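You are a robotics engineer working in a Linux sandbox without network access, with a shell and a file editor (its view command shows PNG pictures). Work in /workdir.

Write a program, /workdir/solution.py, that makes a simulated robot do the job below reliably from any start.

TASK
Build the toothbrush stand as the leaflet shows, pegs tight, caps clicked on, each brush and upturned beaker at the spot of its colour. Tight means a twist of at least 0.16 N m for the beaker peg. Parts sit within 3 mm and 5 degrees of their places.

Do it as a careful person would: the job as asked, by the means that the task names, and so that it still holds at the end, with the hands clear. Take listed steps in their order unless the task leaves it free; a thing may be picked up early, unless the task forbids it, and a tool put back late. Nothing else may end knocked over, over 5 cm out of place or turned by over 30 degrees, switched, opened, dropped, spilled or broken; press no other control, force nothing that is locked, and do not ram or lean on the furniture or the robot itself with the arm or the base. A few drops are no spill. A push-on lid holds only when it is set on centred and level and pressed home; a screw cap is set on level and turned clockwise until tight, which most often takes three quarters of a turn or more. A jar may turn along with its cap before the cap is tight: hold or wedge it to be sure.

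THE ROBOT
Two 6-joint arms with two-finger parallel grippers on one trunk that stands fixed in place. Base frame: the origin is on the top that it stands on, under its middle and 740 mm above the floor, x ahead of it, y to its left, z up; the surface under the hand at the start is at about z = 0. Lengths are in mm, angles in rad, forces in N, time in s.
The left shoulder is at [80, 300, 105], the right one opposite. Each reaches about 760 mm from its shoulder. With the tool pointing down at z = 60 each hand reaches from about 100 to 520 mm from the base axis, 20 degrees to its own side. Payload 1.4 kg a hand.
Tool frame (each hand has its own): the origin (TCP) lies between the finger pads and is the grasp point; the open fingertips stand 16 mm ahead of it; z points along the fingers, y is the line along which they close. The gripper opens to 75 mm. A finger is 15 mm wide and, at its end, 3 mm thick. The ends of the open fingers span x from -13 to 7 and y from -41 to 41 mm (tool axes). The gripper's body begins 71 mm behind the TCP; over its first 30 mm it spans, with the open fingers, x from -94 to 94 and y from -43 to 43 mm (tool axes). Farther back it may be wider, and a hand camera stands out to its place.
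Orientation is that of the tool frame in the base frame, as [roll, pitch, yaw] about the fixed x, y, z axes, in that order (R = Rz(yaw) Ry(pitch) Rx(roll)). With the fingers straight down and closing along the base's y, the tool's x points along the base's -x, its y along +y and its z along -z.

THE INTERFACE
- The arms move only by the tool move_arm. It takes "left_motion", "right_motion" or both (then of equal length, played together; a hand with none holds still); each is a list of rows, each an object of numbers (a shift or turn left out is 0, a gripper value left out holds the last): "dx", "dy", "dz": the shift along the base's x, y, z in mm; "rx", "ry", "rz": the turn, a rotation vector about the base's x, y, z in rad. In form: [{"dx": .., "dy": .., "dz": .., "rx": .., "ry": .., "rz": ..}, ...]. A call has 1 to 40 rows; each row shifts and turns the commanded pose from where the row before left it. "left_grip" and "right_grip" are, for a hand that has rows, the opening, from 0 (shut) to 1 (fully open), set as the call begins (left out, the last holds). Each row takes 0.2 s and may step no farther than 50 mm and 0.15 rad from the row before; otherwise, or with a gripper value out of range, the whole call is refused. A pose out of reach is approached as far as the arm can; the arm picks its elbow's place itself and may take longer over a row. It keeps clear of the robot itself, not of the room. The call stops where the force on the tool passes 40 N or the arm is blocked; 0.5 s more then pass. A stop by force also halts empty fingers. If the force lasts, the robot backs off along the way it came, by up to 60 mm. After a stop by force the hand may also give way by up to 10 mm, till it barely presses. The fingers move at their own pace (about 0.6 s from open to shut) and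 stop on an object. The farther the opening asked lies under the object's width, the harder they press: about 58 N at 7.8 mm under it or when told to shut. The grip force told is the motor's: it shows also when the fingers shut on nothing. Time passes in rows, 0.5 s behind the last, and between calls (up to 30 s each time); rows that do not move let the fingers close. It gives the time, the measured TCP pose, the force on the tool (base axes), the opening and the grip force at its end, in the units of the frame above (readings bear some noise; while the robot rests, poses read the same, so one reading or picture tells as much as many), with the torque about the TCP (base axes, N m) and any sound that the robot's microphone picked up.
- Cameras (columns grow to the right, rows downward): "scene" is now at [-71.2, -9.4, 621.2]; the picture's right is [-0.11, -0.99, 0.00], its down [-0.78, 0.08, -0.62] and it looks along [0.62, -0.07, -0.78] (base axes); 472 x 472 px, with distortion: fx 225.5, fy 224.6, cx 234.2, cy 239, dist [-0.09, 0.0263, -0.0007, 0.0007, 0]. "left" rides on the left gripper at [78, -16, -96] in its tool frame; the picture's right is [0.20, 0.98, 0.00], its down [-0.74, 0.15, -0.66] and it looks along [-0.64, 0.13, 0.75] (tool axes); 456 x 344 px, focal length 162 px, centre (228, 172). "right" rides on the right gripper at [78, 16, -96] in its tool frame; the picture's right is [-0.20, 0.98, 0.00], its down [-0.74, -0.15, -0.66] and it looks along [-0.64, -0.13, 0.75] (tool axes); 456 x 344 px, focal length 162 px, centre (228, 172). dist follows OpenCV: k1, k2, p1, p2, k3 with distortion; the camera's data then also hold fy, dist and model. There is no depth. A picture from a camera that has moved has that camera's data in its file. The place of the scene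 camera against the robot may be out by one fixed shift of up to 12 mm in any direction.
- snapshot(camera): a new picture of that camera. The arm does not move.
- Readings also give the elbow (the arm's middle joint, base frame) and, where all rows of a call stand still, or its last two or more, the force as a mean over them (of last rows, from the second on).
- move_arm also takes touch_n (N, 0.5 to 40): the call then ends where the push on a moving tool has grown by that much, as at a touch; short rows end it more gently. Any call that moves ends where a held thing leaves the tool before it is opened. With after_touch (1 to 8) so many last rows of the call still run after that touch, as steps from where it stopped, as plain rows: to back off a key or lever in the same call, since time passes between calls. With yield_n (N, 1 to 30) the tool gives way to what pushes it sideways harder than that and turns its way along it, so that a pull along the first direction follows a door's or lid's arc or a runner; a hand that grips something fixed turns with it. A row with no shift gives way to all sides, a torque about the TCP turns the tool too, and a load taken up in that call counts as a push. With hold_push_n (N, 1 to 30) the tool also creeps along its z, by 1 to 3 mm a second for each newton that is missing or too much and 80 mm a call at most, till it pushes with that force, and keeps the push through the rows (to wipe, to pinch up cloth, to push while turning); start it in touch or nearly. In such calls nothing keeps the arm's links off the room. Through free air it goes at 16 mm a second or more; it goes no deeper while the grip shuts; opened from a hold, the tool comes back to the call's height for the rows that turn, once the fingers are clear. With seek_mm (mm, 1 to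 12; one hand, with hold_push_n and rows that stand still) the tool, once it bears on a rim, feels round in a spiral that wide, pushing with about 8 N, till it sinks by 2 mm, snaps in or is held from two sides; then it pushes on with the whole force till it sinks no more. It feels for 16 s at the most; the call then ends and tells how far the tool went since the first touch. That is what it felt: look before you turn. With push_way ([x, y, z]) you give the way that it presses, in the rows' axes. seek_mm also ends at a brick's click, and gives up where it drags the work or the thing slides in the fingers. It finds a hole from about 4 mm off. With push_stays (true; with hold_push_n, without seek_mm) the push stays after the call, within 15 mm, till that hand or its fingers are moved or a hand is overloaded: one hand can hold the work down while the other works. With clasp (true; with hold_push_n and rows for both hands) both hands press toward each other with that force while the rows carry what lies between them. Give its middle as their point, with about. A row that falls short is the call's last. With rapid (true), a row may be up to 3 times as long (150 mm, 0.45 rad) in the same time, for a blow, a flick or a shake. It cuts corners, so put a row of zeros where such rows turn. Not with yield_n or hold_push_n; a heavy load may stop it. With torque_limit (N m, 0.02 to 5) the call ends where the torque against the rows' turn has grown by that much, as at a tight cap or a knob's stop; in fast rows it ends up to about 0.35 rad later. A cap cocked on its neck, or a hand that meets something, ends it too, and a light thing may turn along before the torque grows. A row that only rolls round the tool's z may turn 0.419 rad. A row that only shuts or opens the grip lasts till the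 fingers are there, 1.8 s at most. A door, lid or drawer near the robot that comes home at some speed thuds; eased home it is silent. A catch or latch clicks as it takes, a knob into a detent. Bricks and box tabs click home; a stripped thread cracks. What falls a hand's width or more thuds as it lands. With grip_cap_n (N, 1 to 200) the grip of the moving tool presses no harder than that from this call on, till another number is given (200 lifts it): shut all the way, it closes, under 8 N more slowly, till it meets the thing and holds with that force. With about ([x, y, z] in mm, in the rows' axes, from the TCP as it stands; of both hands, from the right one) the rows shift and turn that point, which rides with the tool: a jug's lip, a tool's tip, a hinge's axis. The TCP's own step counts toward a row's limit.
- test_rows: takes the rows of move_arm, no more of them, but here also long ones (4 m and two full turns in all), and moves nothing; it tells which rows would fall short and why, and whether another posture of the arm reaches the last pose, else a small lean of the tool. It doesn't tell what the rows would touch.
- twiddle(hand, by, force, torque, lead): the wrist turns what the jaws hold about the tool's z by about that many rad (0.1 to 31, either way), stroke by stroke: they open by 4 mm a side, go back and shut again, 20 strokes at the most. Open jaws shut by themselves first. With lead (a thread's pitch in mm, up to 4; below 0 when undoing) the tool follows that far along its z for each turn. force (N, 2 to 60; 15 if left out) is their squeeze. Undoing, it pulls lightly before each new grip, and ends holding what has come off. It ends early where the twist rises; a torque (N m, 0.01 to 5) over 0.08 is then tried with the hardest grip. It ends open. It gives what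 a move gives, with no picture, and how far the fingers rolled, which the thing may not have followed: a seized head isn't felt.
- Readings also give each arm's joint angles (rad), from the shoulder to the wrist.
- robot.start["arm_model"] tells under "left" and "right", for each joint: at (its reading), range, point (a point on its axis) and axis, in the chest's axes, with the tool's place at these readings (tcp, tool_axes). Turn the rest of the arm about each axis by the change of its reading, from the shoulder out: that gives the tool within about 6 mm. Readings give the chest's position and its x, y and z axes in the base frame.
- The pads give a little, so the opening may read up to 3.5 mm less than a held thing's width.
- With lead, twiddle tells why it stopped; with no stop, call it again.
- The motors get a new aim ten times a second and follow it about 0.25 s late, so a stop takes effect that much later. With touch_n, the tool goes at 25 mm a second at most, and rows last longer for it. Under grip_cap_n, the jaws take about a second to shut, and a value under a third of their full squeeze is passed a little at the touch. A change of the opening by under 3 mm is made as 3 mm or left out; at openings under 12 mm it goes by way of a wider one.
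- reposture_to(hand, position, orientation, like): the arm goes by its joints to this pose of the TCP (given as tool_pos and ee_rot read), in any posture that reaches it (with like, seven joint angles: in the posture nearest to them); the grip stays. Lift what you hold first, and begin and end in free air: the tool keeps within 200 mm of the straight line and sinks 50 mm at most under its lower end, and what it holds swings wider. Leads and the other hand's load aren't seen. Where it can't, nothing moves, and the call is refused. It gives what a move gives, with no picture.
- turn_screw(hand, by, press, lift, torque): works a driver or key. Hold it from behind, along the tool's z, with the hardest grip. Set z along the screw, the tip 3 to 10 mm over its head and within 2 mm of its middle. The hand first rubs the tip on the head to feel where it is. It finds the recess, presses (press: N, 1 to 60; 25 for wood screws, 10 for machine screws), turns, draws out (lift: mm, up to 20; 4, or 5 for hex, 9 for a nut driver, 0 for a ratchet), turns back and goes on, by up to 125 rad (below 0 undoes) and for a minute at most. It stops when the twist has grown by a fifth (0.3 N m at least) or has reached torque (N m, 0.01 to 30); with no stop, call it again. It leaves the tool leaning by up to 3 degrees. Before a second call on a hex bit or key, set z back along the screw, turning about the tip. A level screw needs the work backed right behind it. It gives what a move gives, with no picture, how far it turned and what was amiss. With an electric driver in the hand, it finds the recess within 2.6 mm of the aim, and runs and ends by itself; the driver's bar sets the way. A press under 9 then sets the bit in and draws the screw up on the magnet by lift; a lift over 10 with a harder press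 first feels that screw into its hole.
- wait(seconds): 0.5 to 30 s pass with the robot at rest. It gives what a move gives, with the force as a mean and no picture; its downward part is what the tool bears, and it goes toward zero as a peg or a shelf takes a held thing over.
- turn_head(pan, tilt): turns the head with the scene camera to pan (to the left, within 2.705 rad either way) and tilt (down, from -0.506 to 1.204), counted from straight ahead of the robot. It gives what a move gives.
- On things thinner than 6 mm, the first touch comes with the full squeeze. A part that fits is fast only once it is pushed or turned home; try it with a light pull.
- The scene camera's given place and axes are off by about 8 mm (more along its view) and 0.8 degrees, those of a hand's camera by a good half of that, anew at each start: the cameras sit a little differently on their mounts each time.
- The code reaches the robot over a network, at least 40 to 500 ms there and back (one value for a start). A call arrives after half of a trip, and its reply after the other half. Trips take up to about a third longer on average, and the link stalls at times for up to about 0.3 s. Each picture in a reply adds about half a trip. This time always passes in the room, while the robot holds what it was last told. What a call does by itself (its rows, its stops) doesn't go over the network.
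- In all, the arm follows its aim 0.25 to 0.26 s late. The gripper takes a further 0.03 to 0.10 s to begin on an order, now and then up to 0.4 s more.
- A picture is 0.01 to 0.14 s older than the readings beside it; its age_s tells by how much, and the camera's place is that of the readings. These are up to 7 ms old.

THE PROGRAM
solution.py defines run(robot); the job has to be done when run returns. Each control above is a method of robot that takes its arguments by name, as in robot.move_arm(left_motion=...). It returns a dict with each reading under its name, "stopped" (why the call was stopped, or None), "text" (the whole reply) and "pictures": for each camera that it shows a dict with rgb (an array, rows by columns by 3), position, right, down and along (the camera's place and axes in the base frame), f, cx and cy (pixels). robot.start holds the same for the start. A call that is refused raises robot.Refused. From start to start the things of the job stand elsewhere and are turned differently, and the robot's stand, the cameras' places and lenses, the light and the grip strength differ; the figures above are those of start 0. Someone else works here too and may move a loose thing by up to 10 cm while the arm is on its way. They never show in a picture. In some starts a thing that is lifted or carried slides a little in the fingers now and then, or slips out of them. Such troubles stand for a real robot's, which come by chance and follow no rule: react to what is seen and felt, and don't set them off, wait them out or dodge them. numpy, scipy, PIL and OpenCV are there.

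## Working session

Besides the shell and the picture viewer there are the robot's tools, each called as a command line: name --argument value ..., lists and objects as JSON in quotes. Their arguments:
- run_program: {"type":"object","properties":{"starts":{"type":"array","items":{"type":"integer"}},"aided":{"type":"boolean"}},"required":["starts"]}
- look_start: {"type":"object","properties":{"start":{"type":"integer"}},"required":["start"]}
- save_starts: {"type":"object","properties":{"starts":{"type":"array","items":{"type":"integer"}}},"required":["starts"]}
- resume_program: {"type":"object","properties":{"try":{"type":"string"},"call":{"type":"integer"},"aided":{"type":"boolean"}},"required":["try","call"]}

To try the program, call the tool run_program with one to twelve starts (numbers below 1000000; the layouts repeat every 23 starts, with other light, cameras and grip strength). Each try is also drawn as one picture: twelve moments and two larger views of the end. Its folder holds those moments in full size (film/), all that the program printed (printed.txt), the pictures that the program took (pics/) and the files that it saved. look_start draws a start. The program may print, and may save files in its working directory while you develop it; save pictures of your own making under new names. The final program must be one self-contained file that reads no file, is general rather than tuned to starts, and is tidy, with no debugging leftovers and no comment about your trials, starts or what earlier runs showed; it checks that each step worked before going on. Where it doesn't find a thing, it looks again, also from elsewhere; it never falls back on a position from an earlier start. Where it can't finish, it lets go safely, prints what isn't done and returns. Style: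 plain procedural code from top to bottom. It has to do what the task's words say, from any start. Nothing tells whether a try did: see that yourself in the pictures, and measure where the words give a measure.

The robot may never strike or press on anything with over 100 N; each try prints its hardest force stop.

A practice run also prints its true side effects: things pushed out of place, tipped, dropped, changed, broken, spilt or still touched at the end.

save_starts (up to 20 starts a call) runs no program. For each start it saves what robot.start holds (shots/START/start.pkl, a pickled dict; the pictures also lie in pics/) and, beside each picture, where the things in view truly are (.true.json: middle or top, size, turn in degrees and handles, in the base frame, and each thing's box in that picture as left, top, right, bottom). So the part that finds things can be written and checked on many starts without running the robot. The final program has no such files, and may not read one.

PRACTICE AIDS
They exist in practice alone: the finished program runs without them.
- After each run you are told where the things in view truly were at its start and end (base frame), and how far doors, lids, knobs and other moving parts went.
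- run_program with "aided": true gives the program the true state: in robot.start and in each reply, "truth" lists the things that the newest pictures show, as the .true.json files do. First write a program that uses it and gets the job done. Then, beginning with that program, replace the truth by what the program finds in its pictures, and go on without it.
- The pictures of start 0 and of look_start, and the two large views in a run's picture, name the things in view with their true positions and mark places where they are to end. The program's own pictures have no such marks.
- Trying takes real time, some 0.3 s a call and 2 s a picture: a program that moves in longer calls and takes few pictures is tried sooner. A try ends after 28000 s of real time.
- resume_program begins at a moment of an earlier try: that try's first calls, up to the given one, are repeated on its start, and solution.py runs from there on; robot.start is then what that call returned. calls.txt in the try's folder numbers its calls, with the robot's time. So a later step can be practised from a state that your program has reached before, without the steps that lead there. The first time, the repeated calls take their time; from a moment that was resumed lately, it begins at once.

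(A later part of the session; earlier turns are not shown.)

```bash
cd /workdir; sed -n 230,500p src/k_steps.py; cat src/y_setup.py src/z_run.py dev/tail.py
```

```text
    slide(arm, tool_for(arm, 7))
    check_held(arm)
    if norm(miss()) > 8:
        raise Setback("the %s is not in its place" % arm.held.name)
    for _ in range(6):
        swoop(arm, shift(*lead) @ tool_for(arm, 0), carry(goal_of(arm.move), pivot), 2)
        lead -= 0.25 * np.clip(miss(), -3, 3)
        state(arm, "centre %s" % miss().round(1))  # dev
        check_held(arm)
        lead -= 0.2 * np.clip(miss(), -3, 3)
        state(arm, "      seen %s" % miss().round(1))  # dev
        if norm(miss()) < 1.2 and height(arm) < 3 or norm(miss()) > 8:
            break


def push_home(arm):
    for force in (2, 4, 7):
        press(arm, goal_of(arm.move), [0, 0, -force])
        state(arm, "home")  # dev
        if height(arm) < 1.5:
            break


def click_on(arm):
    for force in (7, 14, 19, 24, 29, 35, 42):
        if not arm.clicked:
            press(arm, goal_of(arm.move), [0, 0, -force], 4)
            state(arm, "click")  # dev
    press(arm, goal_of(arm.move), [0, 0, -2], 3)
    print("clicked", arm.clicked, height(arm).round(1))  # dev
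    if not (arm.clicked or arm.held.engaged):
        raise Setback("the cap does not click on")


def round_peg(arm, angles):
    """The postures that have the hand on the peg, turned clockwise by some angles."""
    return joints_for(arm, goal_of(arm.move) @ turn(Z, -angles) @ shift(z=1) @ arm.move.grasp, 0.02, 0.05)


def turn_peg(arm, angles, force):
    """Turns the peg while pressing on it, which keeps the foot from turning along. Gives the twist."""
    rub(arm, round_peg(arm, angles), goal_of(arm.move)[:3, 3], force)
    print("    turn %.2f twist %.2f gap %.1f" % (angles[-1], arm.reply[arm.side + "_wrist_torque"][Z], arm.gap), ((tool_now(arm) @ inv(arm.move.grasp) @ shift(z=88))[:3, 3] - carry(goal_of(arm.move), [0, 0, 88])).round(1), np.round(arm.reply[arm.side + "_force"]), "t=%.0f" % world.robot.time)  # dev
    return arm.reply[arm.side + "_wrist_torque"][Z]


def stroke_of(arm):
    """The angles through which the hand has room to turn round the peg."""
    angles = np.arange(-30, 31) * 0.135
    path = round_peg(arm, angles)
    free = ~np.isnan(path[:, 0])
    free[free] = clearance(arm, path[free], arm.move.opening, ignoring=arm.move.thing) > 0
    runs = label(free)[0]
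    angles = angles[free & (runs == runs[np.argmin(np.abs(angles) + 10 * ~free)])]
    if len(angles) < 7:
        raise Setback("no room to turn the peg")
    return angles


def grip_peg(arm, squeeze):
    set_gap(arm, 0, grip_cap_n=squeeze)
    if arm.gap < arm.move.width - 6:
        raise Setback("the fingers did not close on the peg")


def tighten(arm, start):
    """Turns on in small steps with the hardest grip. True once the peg bears well over the twist that is asked."""
    grip_peg(arm, 200)
    return any(turn_peg(arm, np.array([angle]), 13) > 3.5 * TIGHT for angle in start + 0.045 * np.arange(1, 14))


def screw_on(arm):
    """Runs the peg down stroke by stroke, in a grip that slips when it seats, and then tightens it."""
    move, angles = arm.move, stroke_of(arm)
    stroke, turned, snug, twists = angles[angles > 0], 0, False, []
    while turned < 2 * THREAD:
        if snug or turned > 1.1 * THREAD:
            if tighten(arm, angles[0]):
                return
            stroke, turned = stroke[5:], turned + 0.6
        grip_peg(arm, 15)
        for part in np.array_split(stroke, 1 + len(stroke) // 16) if len(stroke) else []:
            twists.append(turn_peg(arm, part, 5))
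            turned += 0.135 * len(part)
            snug = twists[-1] > min(np.median(twists) + 0.09, 2 * TIGHT) or arm.gap < move.width - 4
            if snug:
                break
        send(arm, [arm.joints + arm.lag.mean(0)] * 2, move.opening)
        path = round_peg(arm, angles)
        glide(arm, path[:1 + travel(path, arm.joints).argmin()][::-1])
        if turned < 8:
            look(arm)
            glide(arm, round_peg(arm, angles[:1]))
        stroke = angles[1:]
    raise Setback("the peg does not get tight")


def deliver(arm):
    thing, joint = arm.held, arm.move.joint
    arm.clicked = False
    if not thing.engaged:
        bring(arm, joint.lift)
    if joint.deep:
        keep_watch(arm)
    for rim in [] if thing.engaged else joint.rims:
        pass_rim(arm, rim)
    if joint is JOINTS["cap"]:
        click_on(arm)
    elif joint is JOINTS["peg"]:
        if thing.engaged:
            arm.move.goal = arm.move.origin.goal
        press(arm, goal_of(arm.move), [0, 0, -3])
        hand_over(arm)
        thing.engaged = True
        try:
            screw_on(arm)
        except Setback:
            let_go(arm)
            raise
    elif joint.play[0] < 0.8:
        push_home(arm)
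    elif arm.move.place is None:
        set_down(arm)
    else:
        centre(arm)
    let_go(arm)


# ---------------------------------------------------------------- the job

def sits(thing, sideways, yaw=PI):
    """Whether a thing, as last seen, sits upright at its place on the foot, to within some mm and rad.

    A brush that stands straight is kept near enough by its holes.
    """
    rest = named("foot")[0].pose @ thing.place
    miss, lean = middle_of(thing) - middle_of(thing, rest), norm(thing.pose[:3, Z] - rest[:3, Z])
    turned = abs(untwist(inv(rest) @ thing.pose)[5]) if thing.kind.symmetry == 1 else 0
    if yaw < PI: print("placed", thing.name, thing.paint, miss.round(1), "%.3f yaw %.2f" % (lean, untwist(inv(rest) @ thing.pose)[5]), thing.sighting and "q %.2f" % thing.sighting.quality, "t=%.0f" % world.robot.time)  # dev
    if thing.name == "brush" and lean < 0.02:
        sideways = max(sideways, 3)
    return norm(miss[:2]) < sideways and abs(miss[Z]) < 4.5 and lean < 0.085 and turned < yaw


def check_placed(thing):
    """Opens a place again if a second look bears out that the thing sits badly. A loose part may need only setting right."""
    limits = (2.1, 0.16) if thing.joint.deep and thing.tries < 4 else (4.5, 1.0)
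    if sits(thing, *limits):
        return
    loosen(thing, 0.3 * play_of(thing))
    seen = look_closely(thing)
    if seen and sits(thing, *limits):
        return
    thing.engaged = seen and thing.joint.deep and sits(thing, 6)
    if thing.engaged and not plan(thing, thing.place, 0):
        return print("The %s %s sits off centre, out of the hands' reach." % (thing.paint, thing.name))
    thing.place = None
    raise Setback("the %s does not sit right" % thing.name)


def finish(move):
    """Takes the held thing to its goal and looks whether it sits there, unless its click or its twist has shown that."""
    thing, arm, joint = move.thing, move.arm, move.joint
    deliver(arm)
    if joint is JOINTS["cap"] or joint is JOINTS["peg"]:
        thing.place, thing.engaged = move.place, True
    elif not (look(arm, thing)[0] or look_closely(thing)):
        lose(thing, middle_of(thing))
        raise Setback("the %s is not where it was set down" % thing.name)
    elif move.place is not None:
        thing.place, thing.engaged, thing.tries = move.place, True, thing.tries + 1
        check_placed(thing)
    if move.place is not None and joint.play[0] < 0.8:
        believe(thing, goal_of(move), doubt_of(goal_of(move), joint.play[0], 0.2, *joint.play[1:]), move.support)
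    if move.place is not None or move.goal is not move.origin.goal:
        thing.missed = []
    park(other_arm(arm))


def carry_on(arm):
    """After a setback with a thing in the hand: tries once more, then puts it back, and at last just lets go."""
    move = arm.move
    move.retries += 1
    if move.retries > 3 or arm.held.engaged:
        return let_go(arm)
    if move.retries > 1:
        move.thing.failed += [move.end_key] * (move.place is not None)
        move.goal, move.joint, move.support = move.origin.goal, move.origin.joint, move.origin.support
        move.place, move.stops = None, []
    finish(move)


def open_tasks():
    """The things that could go to the open places of the first step that has any."""
    for step in world.steps:
        tasks = [(thing, place) for name, paint, place in step if not any(thing.place is place for thing in named(name))
                 for thing in named(name) if thing.place is None and paint in (None, thing.paint)]
        if tasks:
            return tasks
    return []


def inspect():
    """Looks the stand over from both sides. The places of loose parts that have shifted are open again."""
    parts = named("beaker") + named("brush")
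    for thing in parts:
        loosen(thing, doubt_of(thing.pose, 1, 0, 0.015, 0.05, thing.points.mean(0)))
    for arm in world.arms:
        calibrate(arm, 1)
    for thing in parts:
        check_placed(thing)


def advance():
    """Makes the next move of the job. False when none is left."""
    study(snap("scene"))
    for arm in world.arms:
        if arm.held:
            carry_on(arm)
            return True
    explore(world.things)
    if not open_tasks():
        inspect()
    if not open_tasks():
        return False
    move = choose(open_tasks())
    print("move", move.thing.name, move.thing.paint, move.arm.side, "tilt %.0f cost %.1f" % (np.degrees(move.tilt), move.cost), goal_of(move)[:3, 3].round(), "t=%.0f" % world.robot.time)  # dev
    pick(move)
    finish(move)
    foot = named("foot")[0]
    loosen(foot, doubt_of(foot.pose, 0.2, 0, 0, 0.001))
    return True


def build():
    setbacks = 0
    while setbacks < PATIENCE:
        checkpoint()  # dev
        try:
            if not advance():
                return
        except (Setback, world.robot.Refused) as setback:
            print("Setback:", setback)
            setbacks += 1
    raise Setback("too many setbacks")


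def withdraw():
    """Sets down what is still held and takes both hands away from the stand."""
    for arm in 3 * world.arms:
        try:
            if arm.held:
                arm.move.retries = max(arm.move.retries, 1)
                carry_on(arm)
            park(arm)
        except (Setback, world.robot.Refused) as setback:
            print("Setback:", setback)


def places():
    """The steps of the leaflet: each a list of a kind of thing, its paint if that matters, and its place on the foot."""
    brushes, beakers = linear_sum_assignment(-world.spots[:4, :4])[1], linear_sum_assignment(-world.spots[4:, 4:])[1] + 4
    return [[("dish", None, shift(z=14.5))], [("post", None, shift(x, 0, 7.5)) for x in (-SOCKET_X, SOCKET_X)],
            [("bridge", None, shift(z=100.8))], [("cap", None, shift(x, 0, 112.8)) for x in (-SOCKET_X, SOCKET_X)],
            [("peg", None, shift(x, 0, FOOT_TOP)) for x in (-STUD_X, STUD_X)],
            [("beaker", paint, shift(SPOTS[k, 0], 0, 32.6)) for paint, k in zip(SPOT_PAINTS[4:], beakers)],
            [("brush", paint, shift(SPOTS[k, 0], 0, BRUSH_Z)) for paint, k in zip(SPOT_PAINTS, brushes)]]


def set_up(robot):
    start = robot.start
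    world.robot = robot
    square = np.array([(-18, -17, 90), (18, -17, 90), (18, 17, 90), (-18, 17, 90)])
    mast = [cone(0, 0, 0, 45, 108, 104), box(0, 0, 45, 100, 76, 66), loft(square, square + [-210, 0, 610])]
    world.fixed.append(Bag(name="mast", paint="dark", solids=mast, pose=shift(), holder=None))
    for side, sign in (("left", -1), ("right", 1)):
        tool, shoulder = pose_in(start, side), shift(60, -300 * sign, 105)
        mount, joints = inv(tool) @ given_pose(start["pictures"][side]), solve(shoulder, tool)
        offsets, sags = [0.01, 0.015, 0.025, 0.045, 0.02, 0.045], [0, 0.001, 0.002, 0.005, 0.01, 0]
        pedestal = Bag(name="pedestal", paint="dark", pose=shift(*shoulder[:2, 3]), holder=None,
                       solids=[box(0, 0, 0, 8, 84, 206), cone(0, 0, 8, 145, 96, 110)])
        world.fixed.append(pedestal)
        world.arms.append(Bag(
            side=side, sign=sign, shoulder=shoulder, pedestal=pedestal, given_mount=mount, command=tool,
            joints=joints, aim=joints, rest=joints, parked=True, watching=False, lag=np.outer([-1, 1], FRICTION),
            gap=start[side + "_finger_gap"], held=None, reply=start, clicked=False,
            errors=np.r_[np.zeros(6), 0, 0.001, 0.003, 0.005, 0.02, 0, np.zeros(6)],
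            slot=add_unknowns(np.r_[offsets, sags, WANDER]),
            base=add_frame(shoulder @ turn(Y, -0.013), [9, 4, 4, 0.008, 0.01, 0.005]),
            mount=add_frame(mount, [4.5, 4.5, 5, 0.008, 0.008, 0.008])))
    world.scene = add_frame(np.eye(4), [10, 10, 12, 0.02, 0.02, 0.02])
    for name, paint in INVENTORY:
        kind = KINDS[name]
        world.things.append(add_frame(None, [0] * 6, name=name, paint=paint, kind=kind, solids=kind.solids,
                                      points=kind.points, coarse=kind.coarse, vague=kind.vague,
                                      loose=bool(kind.holds) or name == "foot", holder=None, handled=False, engaged=False,
                                      place=None, support=None, sighting=None, tries=0, missed=[], failed=[], stops=[], haunts=[],
                                      joint=JOINTS[FIXTURES[name][0] if name in FIXTURES else "table"]))


def run(robot):
    set_up(robot)
    try:
        survey()
        world.steps = places()
        build()
    except (Setback, robot.Refused) as setback:
        print("Giving up:", setback)
    withdraw()
    undone = [thing.paint + " " + thing.name for thing in world.things if thing.kind.holds and thing.place is None]
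    print("Not done: " + ", ".join(undone) if undone else "The stand is built.")


# ---- development harness
import pickle, time, traceback, os
np.set_printoptions(precision=3, suppress=True, linewidth=200)


class Counted:
    def __init__(self, robot, calls):
        self.robot, self.calls, self.start, self.Refused, self.time, self.truth, self.picture = robot, calls, robot.start, robot.Refused, 0, {}, None

    def __getattr__(self, name):
        def call(**kw):
            reply = getattr(self.robot, name)(**kw)
            self.calls += 1
            self.time = reply.get("time_s", self.time)
            if name != "snapshot" and (reply.get("stopped") or extra(reply)):
                print("      #%d %s" % (self.calls, name), reply.get("stopped"), extra(reply))
            if name == "snapshot":
                self.picture = (kw["camera"], reply["pictures"][kw["camera"]])
            if reply.get("truth"):
                self.truth = reply["truth"]
            return reply
        return call


def extra(reply):
    return [l for l in reply["text"].split("\n") if l and not l.startswith(("left_", "right_", "left joints", "right joints", "time_s", "chest", "head pan", "truth", "stops so"))]


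def checkpoint():
    robot, world.robot = world.robot, None
    saved = [(t, t.kind, t.solids, t.points, t.sighting) for t in world.things]
    for t in world.things:
        t.kind = t.solids = t.points = t.sighting = None
    pickle.dump((world.__dict__, RANDOM.bit_generator.state), open("cp_%04d.pkl" % robot.calls, "wb"))
    for t, *rest in saved:
        t.kind, t.solids, t.points, t.sighting = rest
    world.robot = robot
    print("== checkpoint", robot.calls, "t=%.0f" % robot.time, "cpu=%.0f" % time.process_time())


_study = study


def study(view, first=()):
    robot, world.robot = world.robot, None
    if robot.picture and KEEP and (robot.picture[0] != "scene" or robot.calls < 40):
        saved = [(t, t.kind, t.solids, t.points, t.sighting) for t in world.things]
        for t in world.things:
            t.kind = t.solids = t.points = t.sighting = None
        rgb = np.array(robot.picture[1]["rgb"], np.uint8)
        if robot.picture[0] != "scene":
            rgb[270:] = 30
        picture = dict(robot.picture[1], rgb=cv2.imencode(".png", rgb)[1])
        replies = [arm.reply for arm in world.arms]
        for arm in world.arms:
            arm.reply = {k: v for k, v in arm.reply.items() if k != "pictures"}
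        pickle.dump((dict(world.__dict__, covariance=world.covariance.astype(np.float32)), (robot.picture[0], picture), list(first)), open("st_%04d.pkl" % robot.calls, "wb"))
        for arm, reply in zip(world.arms, replies):
            arm.reply = reply
        for t, *rest in saved:
            t.kind, t.solids, t.points, t.sighting = rest
    world.robot = robot
    print("#%d" % robot.calls, end="")
    return _study(view, first)


def restore(state):
    world.__dict__.update(state)
    for thing in world.things:
        thing.kind = KINDS[thing.name]
        thing.solids, thing.points = thing.kind.solids, thing.kind.points


def report():
    for thing in world.things:
        if thing.pose is not None and not thing.holder:
            print("  at", thing.name, thing.paint, carry(thing.pose, (thing.points.max(0) + thing.points.min(0)) / 2).round(1), np.degrees(np.arctan2(thing.pose[1, 0], thing.pose[0, 0])).round(1))


_run = run


def run(robot):
    try:
        if RESUME:
            saved = pickle.load(open(RESUME, "rb"))
            restore(saved[0])
            if len(saved) == 2:
                RANDOM.bit_generator.state = saved[1]
            world.robot = Counted(robot, int(RESUME[-8:-4]))
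            resume()
        else:
            _run(Counted(robot, 0))
    except SystemExit:
        print("ABORT")
    except BaseException:
        print(traceback.format_exc()[-900:])
    print("END t=%.0f cpu=%.0f" % (world.robot.time, time.process_time()))
    if REPORT:
        report()


def resume():
    build()
    withdraw()


_advance = advance
MADE = [0, 0]


def advance():
    if MADE[0] >= LIMIT or MADE[1] >= SETBACKS:
        raise SystemExit
    MADE[0] += 1
    MADE[1] += 1
    result = _advance()
    MADE[1] -= 1
    return result


LOG = open("log.txt", "w", buffering=1)
GLIDES = open("glides.txt", "w", buffering=1)
_print = print


def print(*a, file=None, **k):
    if file:
        return _print(*a, file=file, **k)
    _print(*a, file=LOG, **k)
    if not str(a[0]).startswith((" ", "#", "==")):
        _print(*a, **k)


def state(arm, tag):
    goal = goal_of(arm.move)
    print("    %s" % tag, (untwist(inv(goal) @ tool_now(arm) @ arm.held.pose) * [1, 1, 1, 1e3, 1e3, 1e3]).round(1), np.round(arm.reply[arm.side + "_force"]), "t=%.0f" % world.robot.time)
```

```bash
cd /workdir; cat src/d_filter.py src/i_survey.py
```

```text
# ---------------------------------------------------------------- what is known, and how well

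world = Bag(robot=None, arms=[], things=[], fixed=[], frames=[], scene=None, covariance=np.zeros((0, 0)),
            table_colours={}, table=np.zeros((0, 2)), unseen=None, interest=None, spots=0)


def named(name):
    return [thing for thing in world.things if thing.name == name]


def add_unknowns(deviations):
    first = len(world.covariance)
    world.covariance = np.pad(world.covariance, (0, len(deviations)))
    slot = slice(first, first + len(deviations))
    world.covariance[slot, slot] = np.diag(np.square(deviations))
    return slot


def add_frame(pose, deviations, **more):
    frame = Bag(pose=pose, slot=add_unknowns(deviations), **more)
    world.frames.append(frame)
    return frame


def believe(frame, pose, root, support=None):
    """Starts a frame afresh at a pose, with the root of its covariance in its own axes, and maybe on a support."""
    frame.pose, frame.support = pose, support
    world.covariance[frame.slot], world.covariance[:, frame.slot] = 0, 0
    if support:
        link = adjoint(inv(pose) @ support.pose)
        world.covariance[frame.slot] = link @ world.covariance[support.slot]
        world.covariance[:, frame.slot] = world.covariance[:, support.slot] @ link.T
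    world.covariance[frame.slot, frame.slot] += root @ root.T


def doubt_of(pose, sideways, upward, tilt, yaw, about=(0, 0, 0)):
    """The root of a covariance that is given in the parent's axes, about a point of the thing."""
    pivot = shift(*carry(pose, about))
    return adjoint(inv(pose) @ pivot) * [sideways, sideways, upward, tilt, tilt, yaw]


def with_spin(root, deviation):
    """Adds doubt about a thing's turn round its own z."""
    return np.c_[root, [0, 0, 0, 0, 0, deviation]]


def riders(support):
    return [thing for thing in world.things if thing.support is support and thing.pose is not None]


def loosen(thing, root):
    """Allows for an unseen shift of a thing, along with all that stands on it."""
    spread = np.zeros((len(world.covariance), root.shape[1]))
    for part in [thing] + riders(thing):
        spread[part.slot] = adjoint(inv(part.pose) @ thing.pose) @ root
    world.covariance += spread @ spread.T


def let_wander(arm, travel):
    """The part of the joints' error that no model explains fades as they travel."""
    slot, kept = slice(arm.slot.start + 12, arm.slot.stop), 0.95 * np.exp(-2 * travel)
    arm.errors = arm.errors * np.repeat([1, 1, kept], 6)
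    world.covariance[slot] *= kept
    world.covariance[:, slot] *= kept
    world.covariance[slot, slot] += np.diag(WANDER ** 2 * (1 - kept ** 2))


def attach(pose, slopes, frame):
    """Goes on from a pose to a frame fixed to it. The slopes tell how each unknown twists the result."""
    pose, slopes = pose @ frame.pose, slopes.copy()
    if frame.slot:
        slopes[:, frame.slot] += adjoint(pose)
    return pose, slopes


def tool_with_slopes(arm, joints):
    _, slopes = attach(np.eye(4), np.zeros((6, len(world.covariance))), arm.base)
    frames = true_frames(arm, joints)
    screws = np.stack([adjoint(frames[k])[:, 3 + AXES[k]] for k in range(6)], 1)
    slopes[:, arm.slot] = np.c_[screws, screws * weights(joints), screws]
    return frames[6], slopes


def eye_of(view):
    if view.arm:
        return attach(*tool_with_slopes(view.arm, view.joints[view.arm.side]), view.arm.mount)
    return attach(view.given, np.zeros((6, len(world.covariance))), world.scene)


def place_of(thing, view):
    if thing.holder:
        return attach(*tool_with_slopes(thing.holder, view.joints[thing.holder.side]), thing)
    return attach(np.eye(4), np.zeros((6, len(world.covariance))), thing)


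def expected(thing, view):
    """The thing's pose before the camera, and how each unknown twists it in its own axes."""
    (eye, eye_slopes), (place, slopes) = eye_of(view), place_of(thing, view)
    return inv(eye) @ place, adjoint(inv(place)) @ (slopes - eye_slopes)


def absorb(measure):
    """An iterated Kalman update. measure() gives the misfit and its slopes, both scaled by the noise."""
    frames = [frame for frame in world.frames if frame.pose is not None]
    poses, errors = np.array([frame.pose for frame in frames]), [arm.errors for arm in world.arms]
    step = np.zeros(len(world.covariance))
    for _ in range(3):
        misfit, slopes = measure()
        cross = world.covariance @ slopes.T
        gain = cross @ inv(slopes @ cross + np.eye(len(misfit)))
        step = gain @ (slopes @ step - misfit)
        for frame, pose in zip(frames, poses @ twist([step[frame.slot] for frame in frames])):
            frame.pose = pose
        for arm, before in zip(world.arms, errors):
            arm.errors = before + step[arm.slot]
    world.covariance -= gain @ cross.T
    world.covariance = (world.covariance + world.covariance.T) / 2


def absorb_sighting(thing, view, sighting):
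    def measure():
        pose, slopes = expected(thing, view)
        return sighting.weight @ (untwist(inv(sighting.pose) @ pose) - sighting.rest), sighting.weight @ slopes
    absorb(measure)


# ---------------------------------------------------------------- looking round

def middle_of(thing, pose=None):
    return carry(thing.pose if pose is None else pose, thing.points.mean(0))


def find(thing, view, near=None, least=0):
    """Looks for a thing in a picture: in the holes that it may be in, else on the table."""
    for support, pose, joint in thing.haunts if view.arm else []:
        if support.pose is not None and try_guesses(thing, view, [support.pose @ pose], least, support):
            thing.joint = joint
            return True
    if thing.name in FIXTURES and not thing.handled:
        name, holes, depth = FIXTURES[thing.name]
        fixture, foot = named(name)[0], named("foot")[0]
        if fixture.pose is None or not view.arm or norm(fixture.pose[:3, 3] - eye_of(view)[0][:3, 3]) > 420:
            return False
        taken = [other.pose[:2, 3] for other in named(thing.name) if other.pose is not None]
        poses = [pose_of(foot.pose[:3, :3], carry(fixture.pose, [x, 0, depth])) for x in holes]
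        poses = [pose for pose in poses if all(norm(pose[:2, 3] - at) > 15 for at in taken)]
        return try_guesses(thing, view, poses, least, fixture)
    poses = guesses(thing, view, unexplained(view, stage(view)), thing.kind.rests[:None if thing.handled else 1])
    poses = [pose for pose in poses if near is None or norm(carry(pose, thing.points.mean(0)) - near) < 140]
    return try_guesses(thing, view, [pose for pose in poses if thing.name != "leaflet" or pose[:2, Y] @ pose[:2, 3] > 0], least)


def lose(thing, near):
    """Takes a thing off the map; the search for it begins near a point."""
    if thing.support:
        thing.haunts = [(thing.support, inv(thing.support.pose) @ thing.pose, thing.joint)]
    thing.pose, thing.place, thing.joint, thing.stops = None, None, JOINTS["table"], []
    thing.handled, thing.engaged = True, False
    world.unseen, world.interest = table_points(), near


def find_again(thing, view, least):
    """A thing that shows badly may have been moved; it stays where it is on the map unless it shows better close by."""
    group = [(part, part.pose) for part in [thing] + riders(thing)]
    for part, _ in group:
        part.pose = None
    before = group[0][1]
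    found = find(thing, view, carry(before, thing.points.mean(0)), least)
    for part, pose in group[found:]:
        part.pose = pose
        if found:
            pose = thing.pose @ inv(before) @ pose
            believe(part, pose, doubt_of(pose, 0.8, 0.3, 0.01, 0.03), thing)
    if found: print("moved", thing.name, carry(before, thing.points.mean(0)).round(), middle_of(thing).round())  # dev
    return found


def read_spots(view):
    """Adds up how much each spot on the foot looks like each paint."""
    seen = carry(expected(named("foot")[0], view)[0], SPOTS)
    pixels, scenery = pixels_of(view, seen), stage(view)
    free = (first_hits(scenery.things, seen)[0] > 0.99) & ~behind_arms(scenery, seen) \
        & (pixels > 3).all(1) & (pixels < np.array(view.rgb.shape[1::-1]) - 4).all(1)
    world.spots = world.spots + np.array([lookup(likeness(view, paint), pixels[None])[0] * free for paint in SPOT_PAINTS])


def study(view, first=()):
    """Learns what a picture has to tell: tracks the known things and looks for the missing ones."""
    eye, seen = eye_of(view)[0][:3, 3], {}
    ahead = [thing.support for thing in first if thing.support and thing.support.pose is not None] + list(first)
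    known = [thing for thing in world.things if thing.pose is not None and not thing.holder and not any(thing is t for t in ahead)]
    for thing in ahead + sorted(known, key=lambda thing: (thing.name != "foot", norm(middle_of(thing) - eye))):
        if thing.name == "foot" or any(thing is t for t in first):
            seen[id(thing)] = track(thing, view, 0.8)
        elif not view.arm or norm(middle_of(thing) - eye) < 520:
            seen[id(thing)] = track(thing, view)
    if seen.get(id(named("foot")[0])):
        read_spots(view)
    missing = [thing for thing in world.things if thing.pose is None]
    for thing in missing:
        seen[id(thing)] = find(thing, view)
    if missing:
        pixels = pixels_of(view, carry(inv(eye_of(view)[0]), world.unseen))
        bare = cv2.erode(np.pad(likeness(view, "table")[2:-2, 2:-2], 2), np.ones((5, 5)))
        world.unseen = world.unseen[(lookup(bare, pixels[None])[0] < 0.4) | (norm(world.unseen - eye, axis=1) > 1000)] \
            if len(world.unseen) else world.unseen
    print("  look", view.arm.side if view.arm else "scene", " ".join("%s%s%s" % (t.name[:4], "" if seen[id(t)] else "!", "%d/%d" % (t.sighting.quality * 10, t.sighting.surprise) if t.sighting else "") for t in world.things if seen.get(id(t)) is not None and t.pose is not None))  # dev
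    return [seen[id(thing)] for thing in first]


def snap(camera):
    return view_of(camera, world.robot.snapshot(camera=camera)["pictures"][camera])


def lookouts(arm, targets, distance):
    """Clear postures from which the hand's camera sees one of the targets, ahead of the fingers."""
    count = 500
    targets = np.array(targets)[RANDOM.integers(len(targets), size=count)]
    outward = np.arctan2(*(targets - arm.shoulder[:3, 3]).T[1::-1]) + RANDOM.normal(0, 0.6, count)
    tools = shift(*targets.T) @ turn(Z, outward) @ turn(Y, PI - RANDOM.uniform(-0.1, 1.0, count)) \
        @ turn(Z, RANDOM.uniform(-1.4, 1.4, count)) @ shift(0, 0, 96 - distance * RANDOM.uniform(0.85, 1.25, count))
    joints = joints_for(arm, tools, 0, 0)
    joints = joints[~np.isnan(joints[:, 0])]
    return joints[clearance(arm, joints, FULL_GAP) > 30] if len(joints) else joints


def in_view(arm, joints, points, beside=None):
    """Which points lie in the free part of the hand camera's picture, unless something or the other arm hides them."""
    to_eye, other = inv(true_frames(arm, joints)[6] @ arm.mount.pose), other_arm(arm)
    centres, radii = robot_balls(other, other.rest if beside is None else beside, hand_balls(other, other.gap))
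    x, y, z = carry(to_eye, points).T
    inside = (np.abs(x) < 1.25 * z) & (y > -z) & (y < -0.2 * z) & (z < 480)
    things = [(thing, to_eye @ thing.pose) for thing in world.things + world.fixed if thing.pose is not None and not thing.holder]
    inside[inside] = first_hits(things, np.c_[x, y, z][inside])[0] > 1 - 25 / z[inside]
    return inside & ~behind_arms(Bag(centres=carry(to_eye, centres), radii=radii), np.c_[x, y, z])


def look_from(options):
    """Takes a picture from the first of some arms' postures that can be reached, and tells which that was."""
    for arm, joints in options[:6]:
        try:
            go(arm, joints)
        except NoWay:
            continue
        study(snap(arm.side))
        return arm
    return None


def look_closely(thing):
    """Looks at a thing from up to two other postures. True once it is seen."""
    outline = carry(thing.pose, thing.points)
    for _ in range(2):
        options = [(arm, joints) for arm in world.arms for joints in lookouts(arm, [middle_of(thing)], 250)[:40]]
        options.sort(key=lambda option: travel(option[1], option[0].joints) / 2000 - in_view(*option, outline).mean())
        thing.sighting = None
        if look_from(options) and convincing(thing.sighting):
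            return True
    return False


def calibrate(arm, count):
    """Views the foot from postures as unlike as can be, which shows the arm's errors."""
    foot, done, scale = named("foot")[0], [], np.array([2, 2, 2, 2, 2, 1])
    top = carry(foot.pose, foot.points[foot.points[:, 2] > 10])
    for _ in range(count):
        options = lookouts(arm, carry(foot.pose, [(x, 0, FOOT_TOP) for x in (-90, 0, 90)]), 290)
        novelty = np.minimum(cdist(options * scale, done).min(1), 1.6) if done else 0
        options = options[np.argsort(travel(options, arm.joints) / 600 - novelty)][:30]
        if look_from([(arm, joints) for joints in options if in_view(arm, joints, top).mean() > 0.55]):
            done.append(arm.joints * scale)


def table_points():
    grid = np.stack(np.meshgrid(np.arange(-300, 800, 30), np.arange(-800, 801, 30), 0), -1).reshape(-1, 3).astype(float)
    return np.array([point for point in grid if over_table(point)])


def likely_places(missing):
    """Points worth a look, with their worth: over a fixture whose parts are missing, else table not yet seen bare."""
    for name, (holder, holes, depth) in FIXTURES.items():
        fixture = named(holder)[0]
        if fixture.pose is not None and any(thing.name == name and not thing.handled for thing in missing):
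            heights = depth + np.array([0.4, 1]) * KINDS[name].points[:, 2].max()
            return carry(fixture.pose, [(x, 0, z) for x in holes for z in heights]), np.ones(2 * len(holes))
    known = [thing for thing in world.things + world.fixed if thing.pose is not None and not thing.holder]
    world.unseen = world.unseen[np.min([distances(world.unseen + [0, 0, 5], thing) for thing in known], 0) > 15]
    if len(world.unseen) < 5:
        world.unseen = table_points()
    return world.unseen, np.exp(-(norm(world.unseen - world.interest, axis=1) / 400) ** 2)


def explore(wanted):
    """Looks round until the wanted things are found."""
    for count in range(17):
        missing = [thing for thing in wanted if thing.pose is None]
        if not missing:
            return
        if count == 16:
            raise Setback("could not find: " + ", ".join(thing.name for thing in missing))
        points, worth = likely_places(missing)
        options = [(arm, joints) for arm in world.arms
                   for joints in lookouts(arm, RANDOM.choice(points, 50, p=worth / worth.sum()), 300)[:40]]
        options.sort(key=lambda option: -worth @ in_view(*option, points)
                     / (1500 + travel(option[1], option[0].joints) + RANDOM.uniform(0, 600)))
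        arm = look_from(options)
        if arm:
            world.unseen = world.unseen[~in_view(arm, arm.joints, world.unseen)]
        study(snap("scene"))


def rise(arm):
    """Lifts the hand straight up from where it starts, leaning it outward as far as the wrist needs."""
    tool = tool_now(arm)
    path = joints_for(arm, shift(z=np.linspace(15, max(235 - tool[2, 3], 15), 8)) @ tool, lean=0.9)
    if not np.isnan(path[0, 0]):
        glide(arm, path[~np.isnan(path[:, 0])], FULL_GAP)
    arm.rest = arm.joints


def choose_rest(arm):
    """A folded posture, swung out of the other arm's way if there is room."""
    swings = np.arange(-1.0, 1.3, 0.1)
    options = np.array([[-arm.sign * swing, -0.45, 1.5, 1.25, 0, 0] for swing in swings])
    arm.rest = options[np.argmax(clearance(arm, options, FULL_GAP) - 8 * np.abs(swings - 0.5))]


def survey():
    pictures, foot = world.robot.start["pictures"], named("foot")[0]
    for arm in world.arms:
        view = view_of(arm.side, pictures[arm.side])
        track(view.hands[arm.side], view)
    view = view_of("scene", pictures["scene"])
    map_table(view)
    world.unseen = table_points()
    study(view)
    for arm in world.arms:
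        rise(arm)
    view = snap("scene")
    map_table(view)
    study(view)
    if foot.pose is None:
        raise Setback("could not find the foot")
    back = carry(inv(foot.pose), np.c_[world.table, 0 * world.table[:, 0]])[:, 1].max()
    print("back", back)  # dev
    world.fixed.append(Bag(name="wall", paint=None, holder=None, pose=foot.pose,
                           solids=[box(0, back + 50, 0, 900, 2000, 100), box(0, back - 80, 0, 220, 2000, 160)]))
    world.interest = foot.pose[:3, 3]
    for arm in world.arms:
        choose_rest(arm)
        go(arm, arm.rest)
        arm.parked = True
    study(snap("scene"))
    for arm in world.arms:
        calibrate(arm, 4)
        study(snap("scene"))
    explore(world.things)
    anchor = foot.pose

    def measure():
        slopes = np.zeros((6, len(world.covariance)))
        slopes[:, foot.slot] = np.diag(10 / MODEL_ERROR)
        return untwist(inv(anchor) @ foot.pose) * 10 / MODEL_ERROR, slopes
    absorb(measure)
```

```bash
cd /workdir; cat dev/t8.py; cat dev/t17.py; cat dev/x12.py; cat dev/ed.py
```

```text
"""planner on true layouts: t8.py all|s1,s2 [seed] [only=step names]"""
from fake import *
ONLY=sys.argv[3].split(',') if len(sys.argv)>3 else None
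for s in (range(23) if sys.argv[1]=='all' else map(int,sys.argv[1].split(','))):
    m,v=truth_world(s);W=m.world;foot=m.named('foot')[0];o='';t0=time.time()
    R=np.random.default_rng(int(sys.argv[2])*100+s)
    W.spots=np.eye(6)
    if int(sys.argv[2]):
        for a in W.arms: a.errors[:6]=R.normal(size=6)*[.008,.012,.02,.04,.015,.04]
    for step in m.places():
      W.steps=[step];o+=' | '+step[0][0][:4];n=0
      while [x for x in m.open_tasks() if x[0].pose is not None]:
        T=[x for x in m.open_tasks() if x[0].pose is not None];n+=1
        try:
            if n>14 or (ONLY and step[0][0] not in ONLY): raise m.Setback('')
            mv=m.choose(T);a=mv.arm;t=mv.thing;o+=' %s%.0f:%.0f'%(a.side[0],np.degrees(mv.tilt),mv.cost)
            tool=t.pose@mv.grasp;G=m.goal_of(mv)
            if m.route(a,m.joints_for(a,tool@m.shift(z=-mv.back)),mv.opening) is None: o+=' NOROUTE1'
            a.joints=m.joints_for(a,m.shift(z=t.joint.lift)@tool);a.held=t;a.move=mv;t.holder=a;t.pose=np.linalg.inv(mv.grasp);t.handled=True
            if m.route(a,m.joints_for(a,m.shift(z=mv.joint.lift)@G@mv.grasp),mv.width) is None: o+=' NOROUTE2'
            a.held=t.holder=None;t.pose=G;a.joints=m.joints_for(a,G@mv.grasp@m.shift(z=-mv.back))
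            if mv.joint is m.JOINTS['peg']:
                try: o+='(%.1f)'%np.ptp(m.stroke_of(a))
                except m.Setback: o+=' NOSTROKE'
            if m.route(a,a.rest,mv.opening) is None: o+=' NOROUTE3'
            a.joints=a.rest;t.joint,t.stops,t.place,t.support=mv.joint,mv.stops,mv.place,mv.support
        except m.Setback as e:
            t,place=T[0];t.place=place;t.pose=foot.pose@place;t.handled=True
            if not ONLY or step[0][0] in ONLY: o+=' FAIL-'+t.paint
    print(s,'%.0fs'%(time.time()-t0),o,flush=True)
from fake import *
def setup(s,seed,upto):
  m,v=truth_world(s);W=m.world;foot=m.named('foot')[0];W.spots=np.eye(6);R=np.random.default_rng(seed*100+s)
  if seed:
    for a in W.arms: a.errors[:6]=R.normal(size=6)*[.008,.012,.02,.04,.015,.04]
  for step in m.places()[:upto]:
    for (n,p,pl),t in zip(step,m.named(step[0][0])): t.pose=foot.pose@pl;t.place=pl;t.handled=True
  W.steps=m.places()[upto:upto+1]
  return m,W,foot
def show(m,t,pose,joint):
    S=m.site(t,pose,joint,None);g=m.grasps_of(t.kind)
    for k in (0,1): print('   ',m.world.arms[k].side,' '.join('%d:%.1f(%d)'%(np.degrees(g.tilt[i]).round(),S.costs[k,i].min(),(S.costs[k,i]<99).sum()) for i in range(len(g.tilt)) if S.costs[k,i].min()<99))
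def why(m,a,J,gap,ign=None):
    c,r=m.robot_balls(a,J,m.hand_balls(a,gap));o=[]
    for ob in m.obstacles():
        if ob is ign: continue
        d=m.distances(c,ob)-r
        if ob is a.pedestal: d[:len(m.LINK_BALLS)]=99
        if d.min()<28: o.append('%s %d:%.0f'%(ob.name,d.argmin(),d.min()))
    return o
if __name__=='__main__':
  m,W,foot=setup(9,0,5)
  for t,pl in m.open_tasks():
    print(t.paint,t.pose[:3,3]);show(m,t,t.pose,t.joint);print('  place');show(m,t,foot.pose@pl,m.JOINTS[t.name])
  t=m.named('beaker')[0];a=W.arms[0];g=m.grasps_of(t.kind)
  for i in (26,28,30,32):
    for j in range(24):
        J=m.joints_for(a,t.pose@g.poses[i,j],-.03)
        if not np.isnan(J).any(): print(np.degrees(g.tilt[i]).round(),j,J,m.clearance(a,[J],63,ignoring=t),why(m,a,J,63,t))

_places = places


def places():
    steps = _places()
    return steps[:4] + steps[6:]


def inspect():
    for arm in world.arms:
        calibrate(arm, 1)
    for thing in named("brush"):
        sits(thing, 2, 1)
def sub(f,a,b):
    f='/workdir/src/'+f.removesuffix('.py')+'.py' if '/' not in f else f
    s=open(f).read(); assert s.count(a)==1,(f,s.count(a),a); open(f,'w').write(s.replace(a,b))
```

```bash
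cd /workdir; export OMP_NUM_THREADS=1; python dev/build.py setbacks=10; cd dev; (timeout 560 python fakebot.py 9 1 > ../v/fb9.txt 2>&1 &); timeout 500 python t8.py 17,19,15 3; tail -30 ../v/fb9.txt; cat fake.py
```

```text
17 60s  | dish r-15:7 | post l0:6 l30:6 | brid r22:7 | cap l0:7 r-7:7 | peg l-98:21 l52:14 r0:8(4.5) l-45:15 r0:8(4.2) | beak r7:7 r22:8 | brus r52:9 r45:10 NOROUTE3 r68:11 r68:10
19 65s  | dish l0:7 | post l0:6 l30:6 | brid r0:7 | cap l-7:7 r-15:8 | peg l60:15 r0:8(4.1) l60:14 r0:8(4.3) | beak r7:7 r-15:15 l45:9 | brus r52:9 r45:10 NOROUTE3 r68:11 r68:10
15 76s  | dish l-15:7 | post l0:6 l0:6 | brid l0:7 | cap l0:7 l-7:7 | peg l-52:15 l0:8(4.2) l-45:15 l0:8(4.2) | beak l-30:7 NOROUTE2 l-30:8 | brus r60:9 r52:11 l30:33 r68:11 r22:16 r60:10
from h import *
def truth_world(s):
    """a world filled from the true places"""
    m=load();st=pickle.load(open(f'/workdir/shots/{s}/start.pkl','rb'));m.set_up(m.Bag(start=st));W=m.world
    v=m.view_of('scene',st['pictures']['scene']);m.map_table(v);W.unseen=m.table_points()
    for n in('foot','leaflet'): m.find(m.named(n)[0],v)
    T={}
    for s2 in (s,s+23,s+46):
      for f in glob.glob(f'/workdir/shots/{s2}/pics/*.true.json'):
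        for t in json.load(open(f))['things']:
            if 'centre' in t and 'size' in t: T[(t['name'],tuple(t['centre']))]=t
    turned=s%23 in(9,15,22);f=m.named('foot')[0];p=f.pose[:2,3]
    c=min([(258,-60),(258,-110),(208,-110),(211,199)],key=lambda c:np.linalg.norm(p-c));f.pose=m.shift(*c)@m.turn(2,np.radians(-135 if turned else -90))
    m.named('holder')[0].pose=f.pose@m.shift(-275,120);m.named('rack')[0].pose=f.pose@m.shift(315,107)
    for t in W.things:
        nm=(t.paint.replace('dark','black')+' ' if t.name in('brush','beaker') else '')+{'brush':'toothbrush'}.get(t.name,t.name)
        k=next((k for k in T if k[0].endswith(nm)),None)
        if k is None or t.name in('foot','rack','holder'):
            if t.pose is None: print('missing',nm)
            continue
        x=T.pop(k);R=m.turn(2,np.radians(x['yaw']))
        if t.name=='peg':
            t.pose=m.shift(*x['centre'][:2])@R@m.turn(2,PEGYAW)@m.shift(-47.5)@t.kind.rests[0]
        else: t.pose=m.shift(*x['centre'][:2],x['foot_top_z'][0])@R
    for n,h in(('post','holder'),('brush','rack')):
        P=[t.pose[:2,3] for t in m.named(n) if t.pose is not None]
        if len(P)==len(m.named(n)): m.named(h)[0].pose[:2,3]=np.mean(P,0)
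    back=510
    W.fixed.append(m.Bag(name="wall",paint=None,holder=None,pose=f.pose,solids=[m.box(0,back+50,0,900,2000,100),m.box(0,back-80,0,220,2000,160)]))
    W.interest=f.pose[:3,3]
    for a in W.arms: m.choose_rest(a);a.joints=a.rest
    for a in W.arms: m.choose_rest(a);a.joints=a.rest
    return m,v
PEGYAW=np.pi
if __name__=='__main__':
    ims=[]
    for s in (0,3):
        m,v=truth_world(s);a=[t.pose.copy() for t in m.named('peg')]
        for t in m.named('peg'): t.pose=None
        for t in m.named('peg'): 
            if m.find(t,v): print(s,m.middle_of(t),np.degrees(np.arctan2(t.pose[1,2],t.pose[0,2])))
        print([(p[:3,3],np.degrees(np.arctan2(p[1,2],p[0,2]))) for p in a])
```

```bash
cd /workdir/dev; export OMP_NUM_THREADS=1; sed -e 's/if m.route(a,a.rest,mv.opening) is None: o+=. NOROUTE3./if m.route(a,a.rest,mv.opening) is None: o+=" NOROUTE3"; dbg(a,a.joints,a.rest,mv.opening)/' -e 's/is None: o+=. NOROUTE2./is None: o+=" NOROUTE2"; dbg(a,a.joints,m.joints_for(a,m.shift(z=mv.joint.lift)@G@mv.grasp),mv.width)/' -e 's/^ONLY=/from t17 import why\ndef dbg(a,j0,j1,gap):\n    print("DBG",a.side,j0,j1,m.clearance(a,[j0,j1],gap,m.load_of(a)),why(m,a,j0,gap),why(m,a,j1,gap),[m.route(a,j1,gap) is not None for _ in range(4)])\nONLY=/' t8.py > t8d.py; timeout 500 python t8d.py 17,15 3;  tail -30 ../v/fb9.txt
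```

```text
DBG right [nan nan nan nan nan nan] [-0.5  -0.45  1.5   1.25  0.    0.  ] [nan 40.] [] [] [False, False, False, False]
17 59s  | dish r-15:7 | post l0:6 l30:6 | brid r22:7 | cap l0:7 r-7:7 | peg l-98:21 l52:14 r0:8(4.5) l-45:15 r0:8(4.2) | beak r7:7 r22:8 | brus r52:9 r45:10 NOROUTE3 r68:11 r68:10
DBG left [-2.54  0.55  1.41  1.4  -0.48  0.99] [ 0.49 -0.05  1.77  1.5   0.48 -1.33] [21.98 12.12] [] [] [True, True, True, False]
15 127s  | dish l-15:7 | post l0:6 l0:6 | brid l0:7 | cap l0:7 l-7:7 | peg l-52:15 l0:8(4.2) l-45:15 l0:8(4.2) | beak l-30:7 NOROUTE2 l-30:8 | brus r60:9 r52:11 l30:33 r68:11 r22:16 r60:10
move brush pink right tilt 52 cost 9.3 [199. 189.  18.] t=563
   [fake] CLEARANCE -8.1
   [fake] placed brush [ 0.1  0.  -0. ]
placed brush pink [ 0.4 -0.8 -0.1] 0.001 yaw -0.06 q 0.97 t=613
move brush red right tilt 68 cost 12.2 [249. 241.  18.] t=613
   [fake] placed brush [ 0.1 -0.  -0. ]
placed brush red [-0.7  1.  -0. ] 0.002 yaw 0.03 q 0.97 t=671
move brush dark right tilt 52 cost 12.4 [173. 164.  18.] t=671
   [fake] CLEARANCE -6.6
   [fake] placed brush [ 0.1  0.  -0. ]
placed brush dark [ 0.1 -3.1 -0.1] 0.007 yaw 0.08 q 0.95 t=721
placed brush dark [-0.5 -4.5 -0.1] 0.004 yaw 0.11 q 0.94 t=723
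Setback: the brush does not sit right
move brush dark right tilt 60 cost 12.0 [174. 164.  18.] t=723
   [fake] CLEARANCE -4.2
   [fake] placed brush [ 0.   0.1 -0. ]
placed brush dark [-2.1 -1.  -0.1] 0.019 yaw -0.05 q 0.96 t=761
move brush yellow left tilt 60 cost 16.4 [109. -55.   5.] t=761
   [fake] placed brush [-0.  -0.1 -0. ]
move brush yellow right tilt 60 cost 9.7 [224. 215.  18.] t=812
   [fake] placed brush [ 0.1 -0.  -0. ]
placed brush yellow [ 0.2 -0.6 -0.1] 0.003 yaw -0.02 q 0.97 t=878
placed beaker green [ 0.  0. -0.] 0.008 yaw 2.06 q 0.98 t=881
placed beaker orange [0.3 0.  0. ] 0.002 yaw -0.30 q 0.94 t=881
placed brush red [-0.  -0.2  0. ] 0.001 yaw 0.11 q 0.97 t=881
placed brush yellow [ 0.4 -0.6 -0.1] 0.002 yaw -0.01 q 0.95 t=881
placed brush pink [ 0.2 -0.3  0. ] 0.004 yaw 0.06 q 0.93 t=881
placed brush dark [ 0.3 -0.1 -0.1] 0.001 yaw -0.10 q 0.75 t=881
The stand is built.
END t=889 cpu=236
```

```bash
cd /workdir; ls -l --time-style=full-iso runs | awk '{print $7,$9}' | tail -30; ls runs/028_start9 | grep -v pkl; for d in runs/028_*; do ls -l --time-style=full-iso $d/log.txt $d/cp_*.pkl | awk '{print $7,$9}' | sed -n '1p;$p'; done; grep -n "CLEARANCE" -B6 -A3 dev/fakebot.py | head -60; du -sh runs; df -h /workdir | tail -1
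```

```text
 
02:28:28.339296760 018_start0
02:28:23.763296966 018_start1
02:28:25.711296878 018_start3
02:28:25.647296881 018_start5
02:28:28.867296736 019_start1
02:28:34.235296495 020_start1
02:28:33.331296536 021_start22
02:28:33.343296535 022_start0
02:28:33.339296536 023_start0
02:28:33.347296535 024_start0
02:29:08.951294936 026_start1
02:29:09.011294934 026_start2
02:29:09.039294932 026_start4
02:29:09.059294931 026_start6
03:45:54.747088095 027_start1
03:29:14.147133031 027_start3
03:49:39.711077992 027_start5
03:44:39.695091466 027_start8
06:04:55.110713539 028_start10
06:50:11.878591532 028_start12
06:54:17.214580514 028_start18
06:49:36.262593131 028_start9
calls.txt
film
film.png
glides.txt
log.txt
pics
printed.txt
solution.py
05:18:28.054838702 runs/028_start10/cp_0031.pkl
06:03:37.579517306 runs/028_start10/log.txt
05:18:06.794839657 runs/028_start12/cp_0028.pkl
06:48:36.382297929 runs/028_start12/log.txt
05:18:12.007761809 runs/028_start18/cp_0028.pkl
06:52:43.642584716 runs/028_start18/log.txt
05:18:53.393654441 runs/028_start9/cp_0036.pkl
06:48:02.143214095 runs/028_start9/log.txt
107-                a.command=m.pose_of(m.twist(d)[:3,:3]@a.command[:3,:3],a.command[:3,3]+d[:3]);s.step(a);Q.append(a.joints)
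108-                if a.held and m.tool_now(a)[2,3]>70 and np.linalg.norm(d[:2])>20 and s.R.random()<.02*s.trouble:
109-                    t=a.held;p=m.tool_now(a)[:2,3]+s.R.normal(size=2)*30;a.held=t.holder=None;a.gap=0;rest=t.kind.rests[s.R.integers(len(t.kind.rests))]
110-                    s.put(t,p,rest);print('   [fake] DROP',t.name,m.middle_of(t).round());a.command=m.chain(a.shoulder,a.joints)[6]
111-                    return s.reply('the held thing left the tool')
112-            c=m.clearance(a,Q,a.gap,ignoring=None)
113:            if c.min()<-4 and len(rows)>1: print('   [fake] CLEARANCE',c.min().round(1))
114-            if len(rows)>8 and s.R.random()<.03*s.trouble:
115-                L=[t for t in s.W.things if t.kind.holds and not t.holder and t.pose[2,3]<16 and m.distances(m.middle_of(t)[None],m.named('foot')[0])[0]>10 and t.name not in m.FIXTURES]
116-                if L: t=L[s.R.integers(len(L))];s.put(t,m.middle_of(t)[:2]+s.R.normal(size=2)*50,m.shift(*-t.pose[:2,3])@t.pose);print('   [fake] MOVED',t.name,m.middle_of(t).round())
2.3G	runs
/dev/vda        252G  4.6G   77G   6% /
```

```bash
cd /workdir; cp -r src v/src_bak7; python dev/build.py setbacks=10
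```

```text
(no output)
```

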